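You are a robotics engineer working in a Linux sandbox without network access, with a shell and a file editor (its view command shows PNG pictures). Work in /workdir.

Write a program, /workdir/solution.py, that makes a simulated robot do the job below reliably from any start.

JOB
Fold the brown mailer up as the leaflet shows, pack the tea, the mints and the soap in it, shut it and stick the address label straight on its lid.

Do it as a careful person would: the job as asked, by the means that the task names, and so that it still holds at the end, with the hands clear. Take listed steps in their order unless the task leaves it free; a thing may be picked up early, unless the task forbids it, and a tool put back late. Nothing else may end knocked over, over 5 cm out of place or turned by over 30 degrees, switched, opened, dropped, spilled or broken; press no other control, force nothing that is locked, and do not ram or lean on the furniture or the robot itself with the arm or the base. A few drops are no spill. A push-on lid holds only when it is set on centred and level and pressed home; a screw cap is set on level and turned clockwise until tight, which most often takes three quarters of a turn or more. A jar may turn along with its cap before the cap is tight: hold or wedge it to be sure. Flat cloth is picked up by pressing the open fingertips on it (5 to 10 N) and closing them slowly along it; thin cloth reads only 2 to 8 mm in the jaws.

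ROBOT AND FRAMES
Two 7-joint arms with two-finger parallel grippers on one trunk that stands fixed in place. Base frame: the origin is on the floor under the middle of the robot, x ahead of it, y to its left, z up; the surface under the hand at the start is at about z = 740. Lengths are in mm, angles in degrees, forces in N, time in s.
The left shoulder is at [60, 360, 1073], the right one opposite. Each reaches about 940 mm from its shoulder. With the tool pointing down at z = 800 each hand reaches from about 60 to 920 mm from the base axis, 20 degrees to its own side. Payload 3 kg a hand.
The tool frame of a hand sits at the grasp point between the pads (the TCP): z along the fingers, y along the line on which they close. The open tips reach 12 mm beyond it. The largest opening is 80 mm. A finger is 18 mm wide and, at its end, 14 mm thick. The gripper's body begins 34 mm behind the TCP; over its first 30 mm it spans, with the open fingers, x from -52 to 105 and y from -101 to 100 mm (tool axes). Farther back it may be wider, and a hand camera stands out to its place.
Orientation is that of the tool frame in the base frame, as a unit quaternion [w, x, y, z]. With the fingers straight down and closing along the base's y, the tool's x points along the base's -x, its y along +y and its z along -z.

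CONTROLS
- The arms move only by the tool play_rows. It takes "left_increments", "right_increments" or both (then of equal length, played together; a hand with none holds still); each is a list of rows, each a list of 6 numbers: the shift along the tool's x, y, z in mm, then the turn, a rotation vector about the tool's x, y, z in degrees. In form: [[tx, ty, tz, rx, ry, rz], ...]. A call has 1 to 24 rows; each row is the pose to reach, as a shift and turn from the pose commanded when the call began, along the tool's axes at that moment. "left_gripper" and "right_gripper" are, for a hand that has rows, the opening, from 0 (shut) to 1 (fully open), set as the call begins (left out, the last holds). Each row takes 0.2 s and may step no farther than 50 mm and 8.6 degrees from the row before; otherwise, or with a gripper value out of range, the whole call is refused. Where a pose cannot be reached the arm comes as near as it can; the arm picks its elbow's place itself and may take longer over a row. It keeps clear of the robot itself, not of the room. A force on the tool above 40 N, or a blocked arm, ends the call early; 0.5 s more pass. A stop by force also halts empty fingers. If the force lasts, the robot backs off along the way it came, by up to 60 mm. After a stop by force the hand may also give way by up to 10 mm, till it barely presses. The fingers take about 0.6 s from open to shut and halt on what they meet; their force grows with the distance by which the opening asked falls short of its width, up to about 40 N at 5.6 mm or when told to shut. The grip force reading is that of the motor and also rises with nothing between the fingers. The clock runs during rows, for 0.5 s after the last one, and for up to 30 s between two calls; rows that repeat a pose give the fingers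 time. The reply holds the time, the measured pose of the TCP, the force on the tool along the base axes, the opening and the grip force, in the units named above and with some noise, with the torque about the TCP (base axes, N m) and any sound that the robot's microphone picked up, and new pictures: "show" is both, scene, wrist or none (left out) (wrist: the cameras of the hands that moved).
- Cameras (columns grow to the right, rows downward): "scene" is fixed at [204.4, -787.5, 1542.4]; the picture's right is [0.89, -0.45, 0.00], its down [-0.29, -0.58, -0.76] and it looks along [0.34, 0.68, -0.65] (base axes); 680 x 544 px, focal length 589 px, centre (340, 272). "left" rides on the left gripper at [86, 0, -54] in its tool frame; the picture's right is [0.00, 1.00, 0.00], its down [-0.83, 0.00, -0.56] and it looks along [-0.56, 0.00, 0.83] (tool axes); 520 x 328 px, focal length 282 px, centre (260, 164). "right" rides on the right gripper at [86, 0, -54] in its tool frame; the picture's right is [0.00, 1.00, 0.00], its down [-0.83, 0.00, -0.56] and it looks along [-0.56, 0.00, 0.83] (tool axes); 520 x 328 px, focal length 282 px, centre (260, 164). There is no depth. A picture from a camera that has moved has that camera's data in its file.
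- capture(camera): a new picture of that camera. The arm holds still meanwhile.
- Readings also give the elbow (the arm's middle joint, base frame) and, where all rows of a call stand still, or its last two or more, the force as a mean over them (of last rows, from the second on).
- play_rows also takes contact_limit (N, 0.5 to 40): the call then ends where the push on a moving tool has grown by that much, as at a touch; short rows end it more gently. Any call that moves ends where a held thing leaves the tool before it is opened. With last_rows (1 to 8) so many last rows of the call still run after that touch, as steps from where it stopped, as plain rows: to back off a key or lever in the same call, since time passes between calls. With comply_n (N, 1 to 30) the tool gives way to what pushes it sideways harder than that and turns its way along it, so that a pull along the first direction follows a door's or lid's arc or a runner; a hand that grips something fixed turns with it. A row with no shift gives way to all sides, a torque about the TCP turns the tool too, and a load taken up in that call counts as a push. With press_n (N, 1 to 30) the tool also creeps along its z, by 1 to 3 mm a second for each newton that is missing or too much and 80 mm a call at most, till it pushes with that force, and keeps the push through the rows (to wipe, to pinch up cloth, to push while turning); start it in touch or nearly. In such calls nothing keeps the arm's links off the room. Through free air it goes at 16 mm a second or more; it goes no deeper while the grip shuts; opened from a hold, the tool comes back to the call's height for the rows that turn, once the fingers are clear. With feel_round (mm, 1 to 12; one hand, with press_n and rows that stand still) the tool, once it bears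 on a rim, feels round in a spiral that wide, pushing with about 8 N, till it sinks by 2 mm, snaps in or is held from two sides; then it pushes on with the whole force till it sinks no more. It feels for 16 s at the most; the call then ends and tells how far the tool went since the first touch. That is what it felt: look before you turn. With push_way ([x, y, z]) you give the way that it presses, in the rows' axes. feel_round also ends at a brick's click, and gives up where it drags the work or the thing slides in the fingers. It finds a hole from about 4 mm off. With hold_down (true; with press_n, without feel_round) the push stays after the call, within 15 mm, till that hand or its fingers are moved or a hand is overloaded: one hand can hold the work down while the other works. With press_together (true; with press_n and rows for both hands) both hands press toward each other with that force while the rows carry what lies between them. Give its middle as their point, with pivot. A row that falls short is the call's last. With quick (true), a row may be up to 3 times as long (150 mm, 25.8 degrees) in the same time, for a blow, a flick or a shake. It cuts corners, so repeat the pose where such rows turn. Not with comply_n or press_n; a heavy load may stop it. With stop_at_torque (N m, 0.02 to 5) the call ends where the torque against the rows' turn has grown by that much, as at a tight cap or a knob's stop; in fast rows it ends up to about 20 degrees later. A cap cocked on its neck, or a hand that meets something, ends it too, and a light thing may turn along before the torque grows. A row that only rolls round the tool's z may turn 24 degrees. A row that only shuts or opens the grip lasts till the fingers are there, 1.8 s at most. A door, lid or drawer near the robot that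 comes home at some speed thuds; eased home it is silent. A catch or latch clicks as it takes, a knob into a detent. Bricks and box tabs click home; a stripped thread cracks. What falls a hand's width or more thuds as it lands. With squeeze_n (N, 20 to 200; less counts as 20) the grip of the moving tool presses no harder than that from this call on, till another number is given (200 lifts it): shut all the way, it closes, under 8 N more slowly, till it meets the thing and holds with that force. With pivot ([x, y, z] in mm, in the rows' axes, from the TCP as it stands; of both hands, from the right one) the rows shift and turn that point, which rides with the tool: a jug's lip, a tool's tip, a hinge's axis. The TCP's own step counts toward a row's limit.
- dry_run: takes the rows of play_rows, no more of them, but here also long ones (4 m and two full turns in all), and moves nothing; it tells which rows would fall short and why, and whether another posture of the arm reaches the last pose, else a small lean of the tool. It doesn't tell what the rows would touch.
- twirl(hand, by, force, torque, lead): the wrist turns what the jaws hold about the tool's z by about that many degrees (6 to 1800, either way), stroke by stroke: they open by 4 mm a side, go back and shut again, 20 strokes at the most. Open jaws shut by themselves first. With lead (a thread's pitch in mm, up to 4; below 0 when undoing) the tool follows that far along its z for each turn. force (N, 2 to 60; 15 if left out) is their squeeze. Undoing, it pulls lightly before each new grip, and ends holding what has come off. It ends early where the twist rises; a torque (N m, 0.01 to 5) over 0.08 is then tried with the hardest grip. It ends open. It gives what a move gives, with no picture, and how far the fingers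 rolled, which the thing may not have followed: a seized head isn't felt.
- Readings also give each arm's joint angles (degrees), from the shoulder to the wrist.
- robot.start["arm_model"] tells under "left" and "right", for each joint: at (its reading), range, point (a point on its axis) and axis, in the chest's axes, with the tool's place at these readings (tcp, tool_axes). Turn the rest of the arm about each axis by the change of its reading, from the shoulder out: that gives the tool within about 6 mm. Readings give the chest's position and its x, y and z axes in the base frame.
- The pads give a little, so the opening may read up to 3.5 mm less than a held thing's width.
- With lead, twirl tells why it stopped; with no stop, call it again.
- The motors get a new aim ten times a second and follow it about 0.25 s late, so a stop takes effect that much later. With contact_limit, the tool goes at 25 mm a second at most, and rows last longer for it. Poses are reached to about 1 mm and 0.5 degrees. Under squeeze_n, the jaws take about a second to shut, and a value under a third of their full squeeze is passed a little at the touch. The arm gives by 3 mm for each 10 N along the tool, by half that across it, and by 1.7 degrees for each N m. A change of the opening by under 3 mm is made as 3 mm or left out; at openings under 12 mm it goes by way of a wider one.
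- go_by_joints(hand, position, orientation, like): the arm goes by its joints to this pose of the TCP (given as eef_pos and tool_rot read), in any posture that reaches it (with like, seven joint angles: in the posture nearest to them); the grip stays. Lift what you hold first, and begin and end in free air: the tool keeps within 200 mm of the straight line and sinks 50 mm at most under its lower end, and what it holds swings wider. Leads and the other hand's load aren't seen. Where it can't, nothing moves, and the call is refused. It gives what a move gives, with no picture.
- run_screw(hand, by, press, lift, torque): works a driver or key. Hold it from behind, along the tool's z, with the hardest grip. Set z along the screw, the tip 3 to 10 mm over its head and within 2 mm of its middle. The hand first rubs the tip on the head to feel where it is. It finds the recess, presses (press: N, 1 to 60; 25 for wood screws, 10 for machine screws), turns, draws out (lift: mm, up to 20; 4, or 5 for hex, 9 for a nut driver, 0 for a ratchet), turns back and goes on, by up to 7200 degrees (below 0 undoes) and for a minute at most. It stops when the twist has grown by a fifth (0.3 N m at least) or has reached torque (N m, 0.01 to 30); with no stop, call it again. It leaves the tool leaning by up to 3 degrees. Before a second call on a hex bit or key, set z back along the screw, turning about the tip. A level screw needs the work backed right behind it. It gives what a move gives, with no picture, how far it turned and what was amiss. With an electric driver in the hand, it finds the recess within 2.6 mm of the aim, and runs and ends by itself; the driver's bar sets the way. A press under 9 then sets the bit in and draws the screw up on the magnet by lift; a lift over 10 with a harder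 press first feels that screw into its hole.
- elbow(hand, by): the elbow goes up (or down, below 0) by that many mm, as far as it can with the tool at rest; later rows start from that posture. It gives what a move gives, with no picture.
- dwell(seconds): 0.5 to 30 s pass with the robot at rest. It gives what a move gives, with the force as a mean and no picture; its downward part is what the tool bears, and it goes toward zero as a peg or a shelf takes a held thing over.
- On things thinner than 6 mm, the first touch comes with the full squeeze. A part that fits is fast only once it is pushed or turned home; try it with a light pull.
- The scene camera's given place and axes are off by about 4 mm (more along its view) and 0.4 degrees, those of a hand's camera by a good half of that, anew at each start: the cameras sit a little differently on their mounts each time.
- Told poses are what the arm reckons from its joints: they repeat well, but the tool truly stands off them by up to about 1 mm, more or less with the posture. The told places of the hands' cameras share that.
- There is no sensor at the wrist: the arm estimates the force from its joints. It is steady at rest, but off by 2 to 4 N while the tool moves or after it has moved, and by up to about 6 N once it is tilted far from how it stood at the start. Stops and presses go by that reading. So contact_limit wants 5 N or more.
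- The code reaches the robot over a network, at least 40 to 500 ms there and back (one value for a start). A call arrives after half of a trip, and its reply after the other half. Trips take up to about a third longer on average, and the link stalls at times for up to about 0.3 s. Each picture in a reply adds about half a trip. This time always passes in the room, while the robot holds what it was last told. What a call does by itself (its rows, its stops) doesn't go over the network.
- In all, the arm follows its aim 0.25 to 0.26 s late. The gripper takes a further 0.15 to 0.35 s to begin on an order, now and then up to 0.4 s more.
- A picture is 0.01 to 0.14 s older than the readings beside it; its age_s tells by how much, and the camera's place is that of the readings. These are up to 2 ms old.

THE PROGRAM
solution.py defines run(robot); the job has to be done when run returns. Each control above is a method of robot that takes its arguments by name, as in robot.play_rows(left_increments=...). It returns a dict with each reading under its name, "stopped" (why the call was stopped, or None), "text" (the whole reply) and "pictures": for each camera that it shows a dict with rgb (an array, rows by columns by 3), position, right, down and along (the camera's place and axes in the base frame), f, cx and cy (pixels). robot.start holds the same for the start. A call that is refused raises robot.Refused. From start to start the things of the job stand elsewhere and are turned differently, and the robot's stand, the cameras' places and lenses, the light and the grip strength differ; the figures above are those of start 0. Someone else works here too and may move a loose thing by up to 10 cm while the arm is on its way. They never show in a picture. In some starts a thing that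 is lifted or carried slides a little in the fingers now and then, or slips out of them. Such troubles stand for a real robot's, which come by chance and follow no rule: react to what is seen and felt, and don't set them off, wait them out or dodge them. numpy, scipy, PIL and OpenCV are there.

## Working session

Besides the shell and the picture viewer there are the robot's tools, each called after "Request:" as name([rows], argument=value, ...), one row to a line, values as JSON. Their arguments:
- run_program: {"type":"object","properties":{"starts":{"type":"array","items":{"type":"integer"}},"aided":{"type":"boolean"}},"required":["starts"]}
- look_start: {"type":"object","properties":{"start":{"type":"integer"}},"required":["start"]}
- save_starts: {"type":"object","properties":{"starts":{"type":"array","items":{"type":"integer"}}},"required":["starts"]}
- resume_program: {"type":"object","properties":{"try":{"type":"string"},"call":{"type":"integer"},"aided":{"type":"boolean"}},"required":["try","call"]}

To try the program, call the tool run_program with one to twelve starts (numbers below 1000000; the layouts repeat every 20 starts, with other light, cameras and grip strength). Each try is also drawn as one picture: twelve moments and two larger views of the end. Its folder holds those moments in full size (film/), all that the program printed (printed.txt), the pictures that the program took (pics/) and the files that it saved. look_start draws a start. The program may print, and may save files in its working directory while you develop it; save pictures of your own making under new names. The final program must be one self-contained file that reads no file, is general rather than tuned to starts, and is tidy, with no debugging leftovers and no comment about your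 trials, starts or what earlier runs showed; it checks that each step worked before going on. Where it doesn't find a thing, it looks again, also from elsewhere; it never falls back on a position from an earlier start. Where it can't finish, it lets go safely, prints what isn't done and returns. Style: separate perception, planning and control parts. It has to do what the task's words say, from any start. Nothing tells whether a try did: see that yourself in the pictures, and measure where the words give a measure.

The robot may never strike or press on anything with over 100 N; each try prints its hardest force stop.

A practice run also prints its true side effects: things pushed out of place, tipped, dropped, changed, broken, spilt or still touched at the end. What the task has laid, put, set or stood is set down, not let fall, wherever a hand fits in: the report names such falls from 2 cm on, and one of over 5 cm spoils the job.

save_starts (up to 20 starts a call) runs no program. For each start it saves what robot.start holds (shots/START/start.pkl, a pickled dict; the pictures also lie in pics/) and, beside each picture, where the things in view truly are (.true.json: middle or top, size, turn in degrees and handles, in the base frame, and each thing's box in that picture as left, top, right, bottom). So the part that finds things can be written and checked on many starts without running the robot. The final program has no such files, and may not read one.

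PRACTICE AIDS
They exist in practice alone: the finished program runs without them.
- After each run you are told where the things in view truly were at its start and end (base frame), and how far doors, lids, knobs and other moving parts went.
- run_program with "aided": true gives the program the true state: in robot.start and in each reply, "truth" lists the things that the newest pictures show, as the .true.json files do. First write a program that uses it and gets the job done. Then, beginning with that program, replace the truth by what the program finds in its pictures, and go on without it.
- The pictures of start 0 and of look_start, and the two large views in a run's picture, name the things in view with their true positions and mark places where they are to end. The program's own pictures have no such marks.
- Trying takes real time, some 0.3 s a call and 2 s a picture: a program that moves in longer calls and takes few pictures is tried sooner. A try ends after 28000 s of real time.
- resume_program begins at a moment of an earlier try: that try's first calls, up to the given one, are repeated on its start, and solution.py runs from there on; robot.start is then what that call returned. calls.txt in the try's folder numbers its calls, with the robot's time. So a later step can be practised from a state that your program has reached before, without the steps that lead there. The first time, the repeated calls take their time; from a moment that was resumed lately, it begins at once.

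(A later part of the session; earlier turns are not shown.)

```bash
cd /workdir && wc -l src/*.py && ls tmp/fk | head -30
```

```text
  127 src/10_geometry.py
  202 src/20_things.py
  310 src/30_perception.py
  119 src/40_arm.py
  260 src/50_moves.py
  214 src/60_placement.py
   86 src/65_acts.py
   92 src/70_control.py
  281 src/75_bench.py
  300 src/80_job.py
 1991 total
0.txt
1.txt
10.txt
11.txt
12.txt
13.txt
14.txt
15.txt
16.txt
17.txt
18.txt
19.txt
2.txt
3.txt
4.txt
5.txt
6.txt
7.txt
8.txt
9.txt
keep.py
lib
```

```bash
cd /workdir && cat src/80_job.py
```

```text
# ======================================================================================
# The job
# ======================================================================================

TRIES = 5


def wall_angles(mailer):
    return max(mailer.angle('back'), 0), max(mailer.angle('front'), 0)


def fold_ear(bench):
    """Bends one ear up for good."""
    mailer = bench.mailer
    flat = [ear for ear in EARS if not mailer.stands(ear)]
    ear, holder, worker = bench.prepare((ear_acts(*flat), mailer), *[(ear_acts(ear), mailer) for ear in flat],
                                        (swing_acts(), C_SHAPE))
    bench.expect(ear)
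    holder.touch(BASE_HOLD)
    holder.press(25)
    worker.arrive()
    for _ in range(5):
        if bench.mailer.angle(ear) > 14:
            worker.follow(from_above(EAR_RELEASE[-1], 40), 80)
            break
        worker.follow([raised(EAR_START, 20), raised(EAR_START, 4)], 80, step=30)
        worker.follow([raised(EAR_START, -2)], step=1.5)
        lift = worker.give[2] - 2.3
        worker.follow([at_ear(0, 6, lift=lift), at_ear(0, -2, lift=lift)], step=1.5)
        beyond = np.clip(worker.give[0] - 5.5, -8, 2)
        worker.follow([at_ear(0, beyond, lift=lift)], step=1.5)
        worker.follow(ear_lift(beyond, lift + 0.5))
        worker.follow(EAR_RELEASE)
        if best_angle(bench.mailer, bench.views(worker.name), ear) > 14:
            break
    else:
        raise Setback('the ear keeps slipping off the pad')
    worker.follow(EAR_OVER + [raised(EAR_OVER[-1], 100)])
    holder.rise(170)
    bench.mailer = bench.mailer.like(angles={ear: 90})
    bench.look()


def raise_walls(bench):
    """Swings the back and front wall up, so that the mailer lies on its back, and locks the first side."""
    least = wall_angles(bench.mailer)
    held, free = swing_held(least), swing_free(least)
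    side, holder, swinger, roofer, worker = bench.prepare(
        (swing_acts(least), C_SHAPE), *[(side_acts(side), C_SHAPE) for side in SIDES])
    holder.touch(BACK_HOLD, 56)
    holder.press(22)
    bench.mailer = bench.mailer.like(lies_on='back')
    bench.expect('back', 'front')
    swinger.arrive()
    swinger.follow(from_above(held[0], 40), 50, step=20)
    swinger.grip(0)
    if swinger.opening > 6:
        raise Setback('the ear is not in the jaws')
    swinger.follow(held)
    bench.mailer = bench.mailer.like(angles={'back': 80, 'front': 16})
    holder.follow(BACK_LEAVE, step=15)
    bench.park(holder.name)
    swinger.follow(free)
    bench.mailer = bench.mailer.like(angles={'back': 85, 'front': 83})
    square_walls(bench, swinger, side)
    roofer.touch(ROOF_HOLD, 36, looking=False)
    swinger.grip(24)
    roofer.press(24)
    swinger.follow(swing_leave(swinger.aim), step=30)
    bench.mailer = bench.mailer.like(angles=dict.fromkeys(('back', 'front'), SQUARE))
    lock_side(bench, side, roofer, worker)


def square_walls(bench, swinger, side):
    """Measures the walls that hang on the pinched ear, and brings them square."""
    fit = read_hinges(bench.mailer, bench.views(), ['back', 'front'])
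    back, front = wall_angles(fit.thing)
    if not trusted(fit) or min(back, front) < 70:
        raise Setback('the walls have not come up')
    bench.mailer = fit.thing
    swinger.follow([pose(ear_pinch(SQUARE, SQUARE, 0)[:3, 3] - ear_pinch(back, front, 0)[:3, 3]) @ swinger.aim], step=2)


def lock_side(bench, side, holder, worker):
    """Folds a side wall round the ears, rolls its lining in and squeezes it till its tabs click."""
    hinges = list(side_locked(side))
    bench.expect(*bench.unsure, *hinges)
    worker.arrive()
    worker.follow(from_above(SIDE_START, 30), SIDE_OPENING)
    worker.follow(SIDE_FOLD, step=20)
    for opening, hand_pose in SIDE_SQUEEZE:
        worker.follow([hand_pose], step=3, turn=3)
        worker.grip(opening)
    before = bench.arms.clicks
    for _ in range(3):
        worker.follow(SIDE_LOCK, 0, step=3, turn=2)
        if bench.arms.clicks - before > 1:
            break
    if bench.arms.clicks > before:
        bench.mailer = bench.mailer.like(angles={**side_locked(side), 'back': 90, 'front': 90})
        bench.expect()
    worker.grip(30)
    worker.follow([backed(SIDE_LOCK[-1], 70), raised(backed(SIDE_LOCK[-1], 90), 60)], step=20)
    holder.rise(90)
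    bench.look()


def lock_second_side(bench):
    mailer = bench.mailer
    loose = [side for side in SIDES if not mailer.locked(side)]
    side, holder, worker = bench.prepare((side_acts(*loose), mailer), *[(wing_acts(side), mailer) for side in SIDES])
    holder.touch(RIDGE_HOLD)
    holder.press(22)
    lock_side(bench, side, holder, worker)


def fold_wing(bench):
    """Tips the box so that a finger gets under a wing of the lid, and bends the wing up for good."""
    mailer = bench.mailer
    flat = [side for side in SIDES if not mailer.stands(('wing', side))]
    side, holder, worker = bench.prepare((wing_acts(*flat), mailer), *[(wing_acts(side), mailer) for side in flat],
                                         (upright_acts(), mailer))
    bench.expect(('wing', side))
    holder.touch(RIDGE_HOLD)
    holder.press(22)
    worker.arrive()
    if bench.mailer.angle(('wing', side)) < 14:
        holder.press(20, RIDGE_TILT)
        worker.follow(from_above(WING_START, 20), 80)
        worker.follow(WING_LIFT, step=8)
        worker.follow(WING_RELEASE, step=20)
        holder.press(24, RIDGE_TILT[::-1])
    worker.follow([raised(WING_START, 20), WING_START], 80)
    worker.follow(WING_OVER, step=12)
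    worker.rise(130)
    holder.rise(90)
    bench.mailer = bench.mailer.like(angles={('wing', side): 90})
    bench.look()


def set_upright(bench):
    mailer = bench.mailer
    _, hand = bench.prepare((upright_acts(), mailer))
    hand.frame = bench.mailer.frame
    hand.pinch(WALL_PINCH, 36)
    if not 4 < hand.opening < 15:
        raise Setback('the side wall is not in the jaws')
    bench.expect(shapes=[bench.mailer])
    bench.mailer = bench.mailer.like(place_of(hand.frame @ pose((0, UPRIGHT_SHIFT, 0))), lies_on='base')
    hand.follow(UPRIGHTING, step=30, carrying=True)
    hand.follow([raised(UPRIGHTING[-1], -8)], step=2)
    hand.grip(36)
    hand.follow([backed(hand.aim, 70)], step=30)
    bench.look()


def closing_stages(bench):
    shut = bench.mailer.like(angles={'lid': 90, 'tuck': 90})
    picks = [bench.load.what] if bench.label_taken else label_picks(bench.room)
    return (shut_acts(), bench.mailer), (label_acts(picks), shut)


def pack_item(bench):
    """Lays one item in the box. Sliding would shift them, so the empty box is first put where it can also be shut."""
    room = bench.room
    if not bench.load:
        hands = {name: [hand for hand in HANDS if best_plan(grasp_acts(name, (hand,)), None, item.frame, room)]
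                 for name, item in room.items.items()}
        packing = [(release_acts(name, hands[name]), bench.mailer) for name in hands]
        if len(packing) == len(ITEM_SIZES):
            shutting, labelling = closing_stages(bench)
            bench.prepare(shutting, *packing, labelling, needed=1 + len(packing))
        name, hand = bench.prepare(*packing, merit=BEARABLE)
        bench.pick(name, (hand.name,))
    name, hand = bench.prepare((release_acts(bench.load.what, (bench.load.hand.name,)), bench.mailer), merit=BEARABLE)
    way = item_way_in(name)
    hand.arrive()
    hand.follow(way[1:2], step=25, carrying=True)
    bench.confirm(OTHER[hand.name])
    bench.put(hand, way[1:])
    hand.follow(way[:1], step=30)
    if lies_inside(name, bench.mailer, bench.views(hand.name)):
        del room.items[name]
    bench.look()


def shut_lid(bench):
    """Bends the tuck and the lid forward, leads the tuck in behind the front wall and presses the lid home."""
    _, backstop, worker = bench.prepare(*closing_stages(bench), merit=BEARABLE)
    backstop.arrive()
    backstop.follow(BACKSTOP_WAY[:2], 80, step=30)
    bench.confirm(worker.name)
    bench.expect('lid', 'tuck')
    backstop.follow([BACKSTOP], step=4)
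    worker.arrive()
    if bench.mailer.angle('tuck') < 25:
        worker.follow(from_above(TUCK_BEND[0], 40), 40, step=15)
        worker.grip(0)
        worker.follow(TUCK_BEND)
        worker.grip(40)
        worker.follow([backed(TUCK_BEND[-1], 45)])
    worker.follow([backed(TUCK_IN[0], 70), backed(TUCK_IN[0], 25)], STRADDLE)
    worker.follow(TUCK_IN + LID_DOWN, step=5, turn=3)
    worker.follow([raised(LID_DOWN[-1], 70)], step=10)
    bench.mailer = bench.mailer.like(angles={'lid': 90, 'tuck': 90})
    backstop.follow(BACKSTOP_WAY[1::-1], step=30)
    bench.look()


def take_label(bench):
    """Peels the label off its feeder by its free end."""
    pick, *_ = bench.prepare(closing_stages(bench)[1], merit=BEARABLE + 2)
    room, lean = bench.room, pick.act.subject
    hand = Hand(bench, pick.posts[0], room.feeder.frame)
    hand.arrive()
    hand.follow([raised(label_pick(lean)[1], 30)], 30, step=25)
    seen = refound(room.feeder, bench.views(), 'white', room)
    if seen and distance_between(seen.place, room.feeder.place) > 8:
        raise Setback('the label has moved')
    hand.frame = (seen or room.feeder).frame
    hand.follow(label_pick(lean)[1:], step=8)
    hand.grip(0)
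    hand.follow(label_peel(lean), step=6)
    bench.load, bench.label_taken = Load(pick, hand, 70, label_pick(lean)[2:] + label_peel(lean)), True
    bench.park()
    if label_shows(room.feeder, bench.views()):
        bench.load, bench.label_taken = None, False
        raise Setback('the label has stayed on its feeder')


def stick_label(bench):
    """Lays the label on the lid and presses it on from end to end."""
    if not bench.load:
        raise Setback('the label is lost')
    _, layer, presser = bench.prepare(closing_stages(bench)[1], merit=BEARABLE)
    laying = label_laying()
    layer.arrive()
    layer.follow([raised(laying[1], 15)], step=25)
    bench.confirm(presser.name)
    layer.follow(laying[1:], step=4)
    presser.touch(label_press(20), 25, looking=False)
    presser.press(10)
    bench.load = None
    layer.grip(12)
    layer.follow([pose((0, -25, 0)) @ laying[-1]], step=3)
    layer.follow([pose((0, -60, 150)) @ laying[-1]])
    bench.park(layer.name)
    for y in (0, -18, -36, 36):
        presser.rise(12)
        presser.follow([raised(label_press(y), 8), label_press(y)], step=10)
        presser.press(10, hold=False)
    presser.rise(140)
    views = bench.look()
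    bench.label_stuck = label_shows(new_label(LID_TOP).like(place_of(bench.mailer.frame @ LABEL_PLACE)), views)


def steps_left(bench):
    """What is not yet done, in order, as (words, step)."""
    mailer, items = bench.mailer, bench.room.items
    ears = sum(not mailer.stands(ear) for ear in EARS)
    sides = sum(not mailer.locked(side) for side in SIDES)
    wings = sum(not mailer.stands(('wing', side)) for side in SIDES)
    steps = [('find the things', Bench.survey, mailer.place is None),
             (f'fold {ears} of the ears', fold_ear, ears),
             ('raise the walls', raise_walls, sides == 2),
             ('lock the second side wall', lock_second_side, sides),
             (f'fold {wings} of the wings', fold_wing, wings),
             ('set the box upright', set_upright, not mailer.boxed),
             ('pack the ' + ', '.join(items or ITEM_SIZES), pack_item, items or mailer.place is None),
             ('shut the lid', shut_lid, not mailer.shut),
             ('take the label', take_label, not bench.label_taken),
             ('stick the label on', stick_label, not bench.label_stuck)]
    return [(words, step) for words, step, due in steps if due]


def do_job(bench):
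    tries = Counter()
    while steps_left(bench):
        words, step = steps_left(bench)[0]
        tries[words] += 1
        if tries[words] > TRIES:
            break
        try:
            step(bench)
        except Setback as setback:
            print(f'{words}: {setback}')
            bench.stand_back()
            with contextlib.suppress(Setback):
                if bench.mailer.place is not None:
                    bench.look()
    with contextlib.suppress(Setback):
        if bench.check_load():
            bench.put_back()
    bench.stand_back()
    for words, _ in steps_left(bench):
        print('not done:', words)


def run(robot):
    do_job(Bench(robot))
```

```bash
cd /workdir && cat src/10_geometry.py src/20_things.py
```

```text
"""Folds a mailer, packs three things in it, shuts it and sticks the address label on its lid.

The parts of the file, in order: geometry, models of the things, perception, planning (the arms,
the hands' paths, where to work), control, and the job. Lengths are in mm, angles in degrees and
forces in N. A pose is a 4 x 4 matrix; a place is (x, y, yaw) on the table.
"""
import contextlib
import copy
import itertools
import math
from collections import Counter, namedtuple

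import cv2
import numpy as np
from scipy import sparse
from scipy.spatial.transform import Rotation

# ======================================================================================
# Geometry
# ======================================================================================

TABLE = 740.0
HANDS = ('left', 'right')
OTHER = {'left': 'right', 'right': 'left'}
SIDES = (-1, 1)


def vec(*values):
    return np.array(values, float)


def cos_sin(angle):
    return math.cos(math.radians(angle)), math.sin(math.radians(angle))


def wrapped(angle, period=360):
    return (angle + period / 2) % period - period / 2


def rot_x(angle):
    c, s = cos_sin(angle)
    return np.array([[1, 0, 0], [0, c, -s], [0, s, c]])


def rot_y(angle):
    c, s = cos_sin(angle)
    return np.array([[c, 0, s], [0, 1, 0], [-s, 0, c]])


def rot_z(angle):
    c, s = cos_sin(angle)
    return np.array([[c, -s, 0], [s, c, 0], [0, 0, 1]])


def rot_vec(vector):
    return cv2.Rodrigues(np.radians(np.asarray(vector, float)))[0]


def turn_of(axes):
    return Rotation.from_matrix(axes).as_rotvec(degrees=True)


def pose(point=(0, 0, 0), axes=np.eye(3)):
    matrix = np.eye(4)
    matrix[:3, :3], matrix[:3, 3] = axes, point
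    return matrix


def turned_about(point, axes):
    return pose(point - axes @ point, axes)


def frame_of(place):
    return pose((place[0], place[1], TABLE), rot_z(place[2]))


def place_of(frame):
    return vec(frame[0, 3], frame[1, 3], math.degrees(math.atan2(frame[1, 0], frame[0, 0])))


def distance_between(place, other):
    """A degree of yaw counts as 2 mm."""
    return math.hypot(*(place[:2] - other[:2]), 2 * wrapped(place[2] - other[2]))


def moved(frame, points):
    """The points in the parent frame; with a stack of frames, once for each."""
    shift = frame[..., None, :3, 3] if frame.ndim > 2 else frame[:3, 3]
    return np.asarray(points, float) @ frame[..., :3, :3].swapaxes(-1, -2) + shift


def mirrored(hand_pose, side, end=1):
    return np.diag([side, end, 1.0, 1]) @ hand_pose @ np.diag([1, side * end, 1.0, 1])


def raised(hand_pose, by):
    return pose((0, 0, by)) @ hand_pose


def backed(hand_pose, by):
    return hand_pose @ pose((0, 0, -by))


def spaced(start, poses, step, turn):
    """The poses after start, with more put between them so that no step or turn is longer than given."""
    result = []
    for goal in poses:
        shift, swing = goal[:3, 3] - start[:3, 3], turn_of(start[:3, :3].T @ goal[:3, :3])
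        count = max(1, math.ceil(np.linalg.norm(shift) / step), math.ceil(np.linalg.norm(swing) / turn))
        result += [pose(start[:3, 3] + shift * i / count, start[:3, :3] @ rot_vec(swing * i / count))
                   for i in range(1, count + 1)]
        start = goal
    return result


def from_table(table, key):
    """The row of a table at the given value of its first column, without that column."""
    columns = np.array(table, float).T
    return [np.interp(key, columns[0], column) for column in columns[1:]]


def box_distance(points, place, size):
    """Distance of points from a box that stands on the table; below 0 inside it."""
    local = moved(np.linalg.inv(frame_of(place)), points)
    beyond = np.stack([abs(local[..., 0]) - size[0] / 2, abs(local[..., 1]) - size[1] / 2,
                       local[..., 2] - size[2]], -1)
    return np.linalg.norm(np.maximum(beyond, 0), axis=-1) + np.minimum(beyond.max(-1), 0)
# ======================================================================================
# Models of the things
# ======================================================================================

# A flat slab; all but the first of a thing hang on a parent by a hinge (point, direction).
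Part = namedtuple('Part', 'outline low high colour parent hinge', defaults=(None, None))

# The mailer's frame: origin under the middle of the base, x along it, y toward the lid.
CARD = 3.0
MID = CARD / 2
HALF_DEPTH = 61.5
WALL_HEIGHT = 65.1
LID_LENGTH = 119.5
SIDE_HINGE = 103.2
EAR_HINGE, EAR_LENGTH = 99.9, 57.6
WING_HINGE, WING_LENGTH = 92.0, 56.0
LID_HINGE = HALF_DEPTH + WALL_HEIGHT
TUCK_HINGE = LID_HINGE + LID_LENGTH
EARS = [('ear', side, end) for end in SIDES for side in SIDES]
FLAPS = EARS + [('wing', side) for side in SIDES]

ITEM_SIZES = {'tea': (72, 46, 21), 'mints': (62, 42, 18), 'soap': (70, 48, 21)}
FEEDER_SIZE = (120, 118, 75)
LABEL_SIZE = (62, 85)
LABEL_AHEAD = 42.0
LEAFLET_HEIGHT, LEAFLET_SLOPE = 270, 0.34

CELL = 5.0
CELLS = np.stack(np.meshgrid(np.arange(0, 1250, CELL), np.arange(-900, 900, CELL), indexing='ij'), -1)


def rectangle(x0, x1, y0, y1):
    return np.array([(x0, y0), (x1, y0), (x1, y1), (x0, y1)], float)


def centred(size, y=0):
    return rectangle(-size[0] / 2, size[0] / 2, y - size[1] / 2, y + size[1] / 2)


def mailer_parts():
    def panel(outline, parent=None, hinge=None):
        return Part(np.array(outline, float), 0, CARD, 'card', parent, hinge)

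    def both_halves(half):
        return half + [(-x, y) for x, y in reversed(half)]

    parts = {
        'base': panel(centred((2 * SIDE_HINGE, 2 * HALF_DEPTH))),
        'front': panel(both_halves([(5, -118), (10, -126.7), (100, -126.7), (100, -HALF_DEPTH)]),
                       'base', ((0, -HALF_DEPTH), (-1, 0))),
        'back': panel(rectangle(-100, 100, HALF_DEPTH, LID_HINGE), 'base', ((0, HALF_DEPTH), (1, 0))),
        'lid': panel(rectangle(-WING_HINGE, WING_HINGE, LID_HINGE, TUCK_HINGE), 'back', ((0, LID_HINGE), (1, 0))),
        'tuck': panel(both_halves([(87.3, TUCK_HINGE), (87.3, 285), (82, 298), (68, 304)]),
                      'lid', ((0, TUCK_HINGE), (1, 0))),
    }
    ear = [(EAR_HINGE, 65), (154, 65), (157.5, 68.5), (157.5, 109), (133, 123), (EAR_HINGE, 125)]
    lining = [(238.3, 21), (241, 23), (241, 42), (238.3, 44), (238.3, 56.3), (175, 59)]
    wing = [(WING_HINGE, 129.5), (100, 129.5), (112, 135), (125, 146), (137, 161), (148, 179), (148, 220),
            (WING_HINGE, 239)]
    for side in SIDES:
        def flap(outline, parent, hinge_x):
            return panel(np.array(outline) * (side, 1), parent, ((side * hinge_x, 0), (0, -side)))

        parts['ear', side, -1] = flap(np.array(ear) * (1, -1), 'front', EAR_HINGE)
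        parts['ear', side, 1] = flap(ear, 'back', EAR_HINGE)
        parts['wall', side] = flap(rectangle(SIDE_HINGE, 168.3, -63, 63), 'base', SIDE_HINGE)
        parts['rim', side] = flap(rectangle(168.3, 175, -59.3, 59.3), ('wall', side), 168.3)
        parts['lining', side] = flap(lining + [(x, -y) for x, y in reversed(lining)], ('rim', side), 175)
        parts['wing', side] = flap(wing, 'lid', WING_HINGE)
    return parts


class Thing:
    """Slabs that stand at a place on the table, with the angles of the hinges between them."""

    def __init__(self, parts, place=None):
        self.parts, self.place = parts, place
        self.angles = {}
        self.lies_on = next(iter(parts))

    @property
    def frame(self):
        return frame_of(self.place)

    def like(self, place=None, angles=(), lies_on=None):
        other = copy.copy(self)
        other.place = self.place if place is None else np.array(place, float)
        other.angles = {**self.angles, **dict(angles)}
        other.lies_on = lies_on or self.lies_on
        return other

    def local_frames(self):
        frames = {}
        for name, part in self.parts.items():
            frames[name] = np.eye(4) if part.parent is None else frames[part.parent]
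            if self.angles.get(name):
                point, direction = part.hinge
                frames[name] = frames[name] @ turned_about(vec(*point, MID), rot_vec(vec(*direction, 0) * self.angles[name]))
        level = np.linalg.inv(frames[self.lies_on])
        return {name: level @ frame for name, frame in frames.items()}

    def frames(self):
        frame = self.frame
        return {name: frame @ local for name, local in self.local_frames().items()}

    def outline_points(self, spacing=20):
        """Points along the edges of all slabs, in the thing's own frame."""
        frames = self.local_frames()
        return np.vstack([moved(frames[name], lifted(along_outline(part.outline, spacing)[0], part.high))
                          for name, part in self.parts.items()])


class Mailer(Thing):
    def angle(self, hinge):
        return self.angles.get(hinge, 0)

    def stands(self, flap):
        return self.angle(flap) > 78

    def locked(self, side):
        return all(self.angle(hinge) == angle for hinge, angle in side_locked(side).items())

    @property
    def boxed(self):
        return self.lies_on == 'base' and all(map(self.locked, SIDES))

    @property
    def shut(self):
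        return self.angle('lid') > 86


def side_locked(side):
    return {('wall', side): 90, ('rim', side): 80, ('lining', side): 99.5}


def lifted(points, height):
    return np.c_[points, np.full(len(points), float(height))]


def along_outline(outline, spacing):
    """Points along a polygon, and its direction at each."""
    points, directions = [], []
    for a, b in zip(outline, np.roll(outline, -1, 0)):
        length = np.linalg.norm(b - a)
        count = max(1, round(length / spacing))
        points += [a + (b - a) * (i + 0.5) / count for i in range(count)]
        directions += [(b - a) / length] * count
    return np.array(points), np.array(directions)


def new_item(name):
    """Its slab is the coloured part, within the pale rim."""
    return Thing({name: Part(centred(vec(*ITEM_SIZES[name]) - 2), 0, ITEM_SIZES[name][2], name)})


def new_feeder():
    top = FEEDER_SIZE[2]
    return Thing({'feeder': Part(centred(FEEDER_SIZE), 0, top, 'dark'),
                  'label': Part(centred(LABEL_SIZE, -LABEL_AHEAD), top, top, 'white')})


def new_label(height):
    return Thing({'label': Part(centred(LABEL_SIZE), height, height, 'white')})


class Room:
    """The table, and what stands on it beside the mailer. The two masks lie over CELLS."""

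    def __init__(self, table, leaflet):
        def distances(mask):
            return cv2.distanceTransform(np.pad(mask, 1).astype(np.uint8), cv2.DIST_L2, 5)[1:-1, 1:-1] * CELL

        self.inland_map = distances(table) - distances(~table)
        self.leaflet_map = distances(~leaflet) - distances(leaflet)
        self.feeder, self.items = None, {}

    @staticmethod
    def read(image, points):
        index = ((points[..., :2] - CELLS[0, 0]) / CELL + 0.5).astype(int).clip(0, np.array(image.shape) - 1)
        return image[index[..., 0], index[..., 1]]

    def inland(self, points):
        """How far the points are from the table's edge; below 0 beyond it."""
        return self.read(self.inland_map, points)

    def clearance(self, points, feeder=True):
        """Distance of the points from the leaflet, the feeder and the robot's stand."""
        height = points[..., 2] - TABLE
        under_slope = points - height[..., None] * vec(LEAFLET_SLOPE, 0, 0)
        distances = [np.maximum(self.read(self.leaflet_map, under_slope), height - LEAFLET_HEIGHT),
                     np.maximum(np.hypot(points[..., 0] - 60, abs(points[..., 1]) - 360) - 85, height - 420),
                     np.maximum(points[..., 0] - 150, height - 10)]
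        if feeder and self.feeder:
            distances.append(box_distance(points, self.feeder.place, FEEDER_SIZE))
            distances.append(box_distance(points, place_of(self.feeder.frame @ pose((0, -LABEL_AHEAD, 0))),
                                          (*LABEL_SIZE, FEEDER_SIZE[2])))
        return np.min(distances, 0)

    def items_near(self, points, radii=0):
        """For each item still on the table, its least distance from each set of points."""
        return {name: (box_distance(points, item.place, ITEM_SIZES[name]) - radii).min(-1)
                for name, item in self.items.items()}
```

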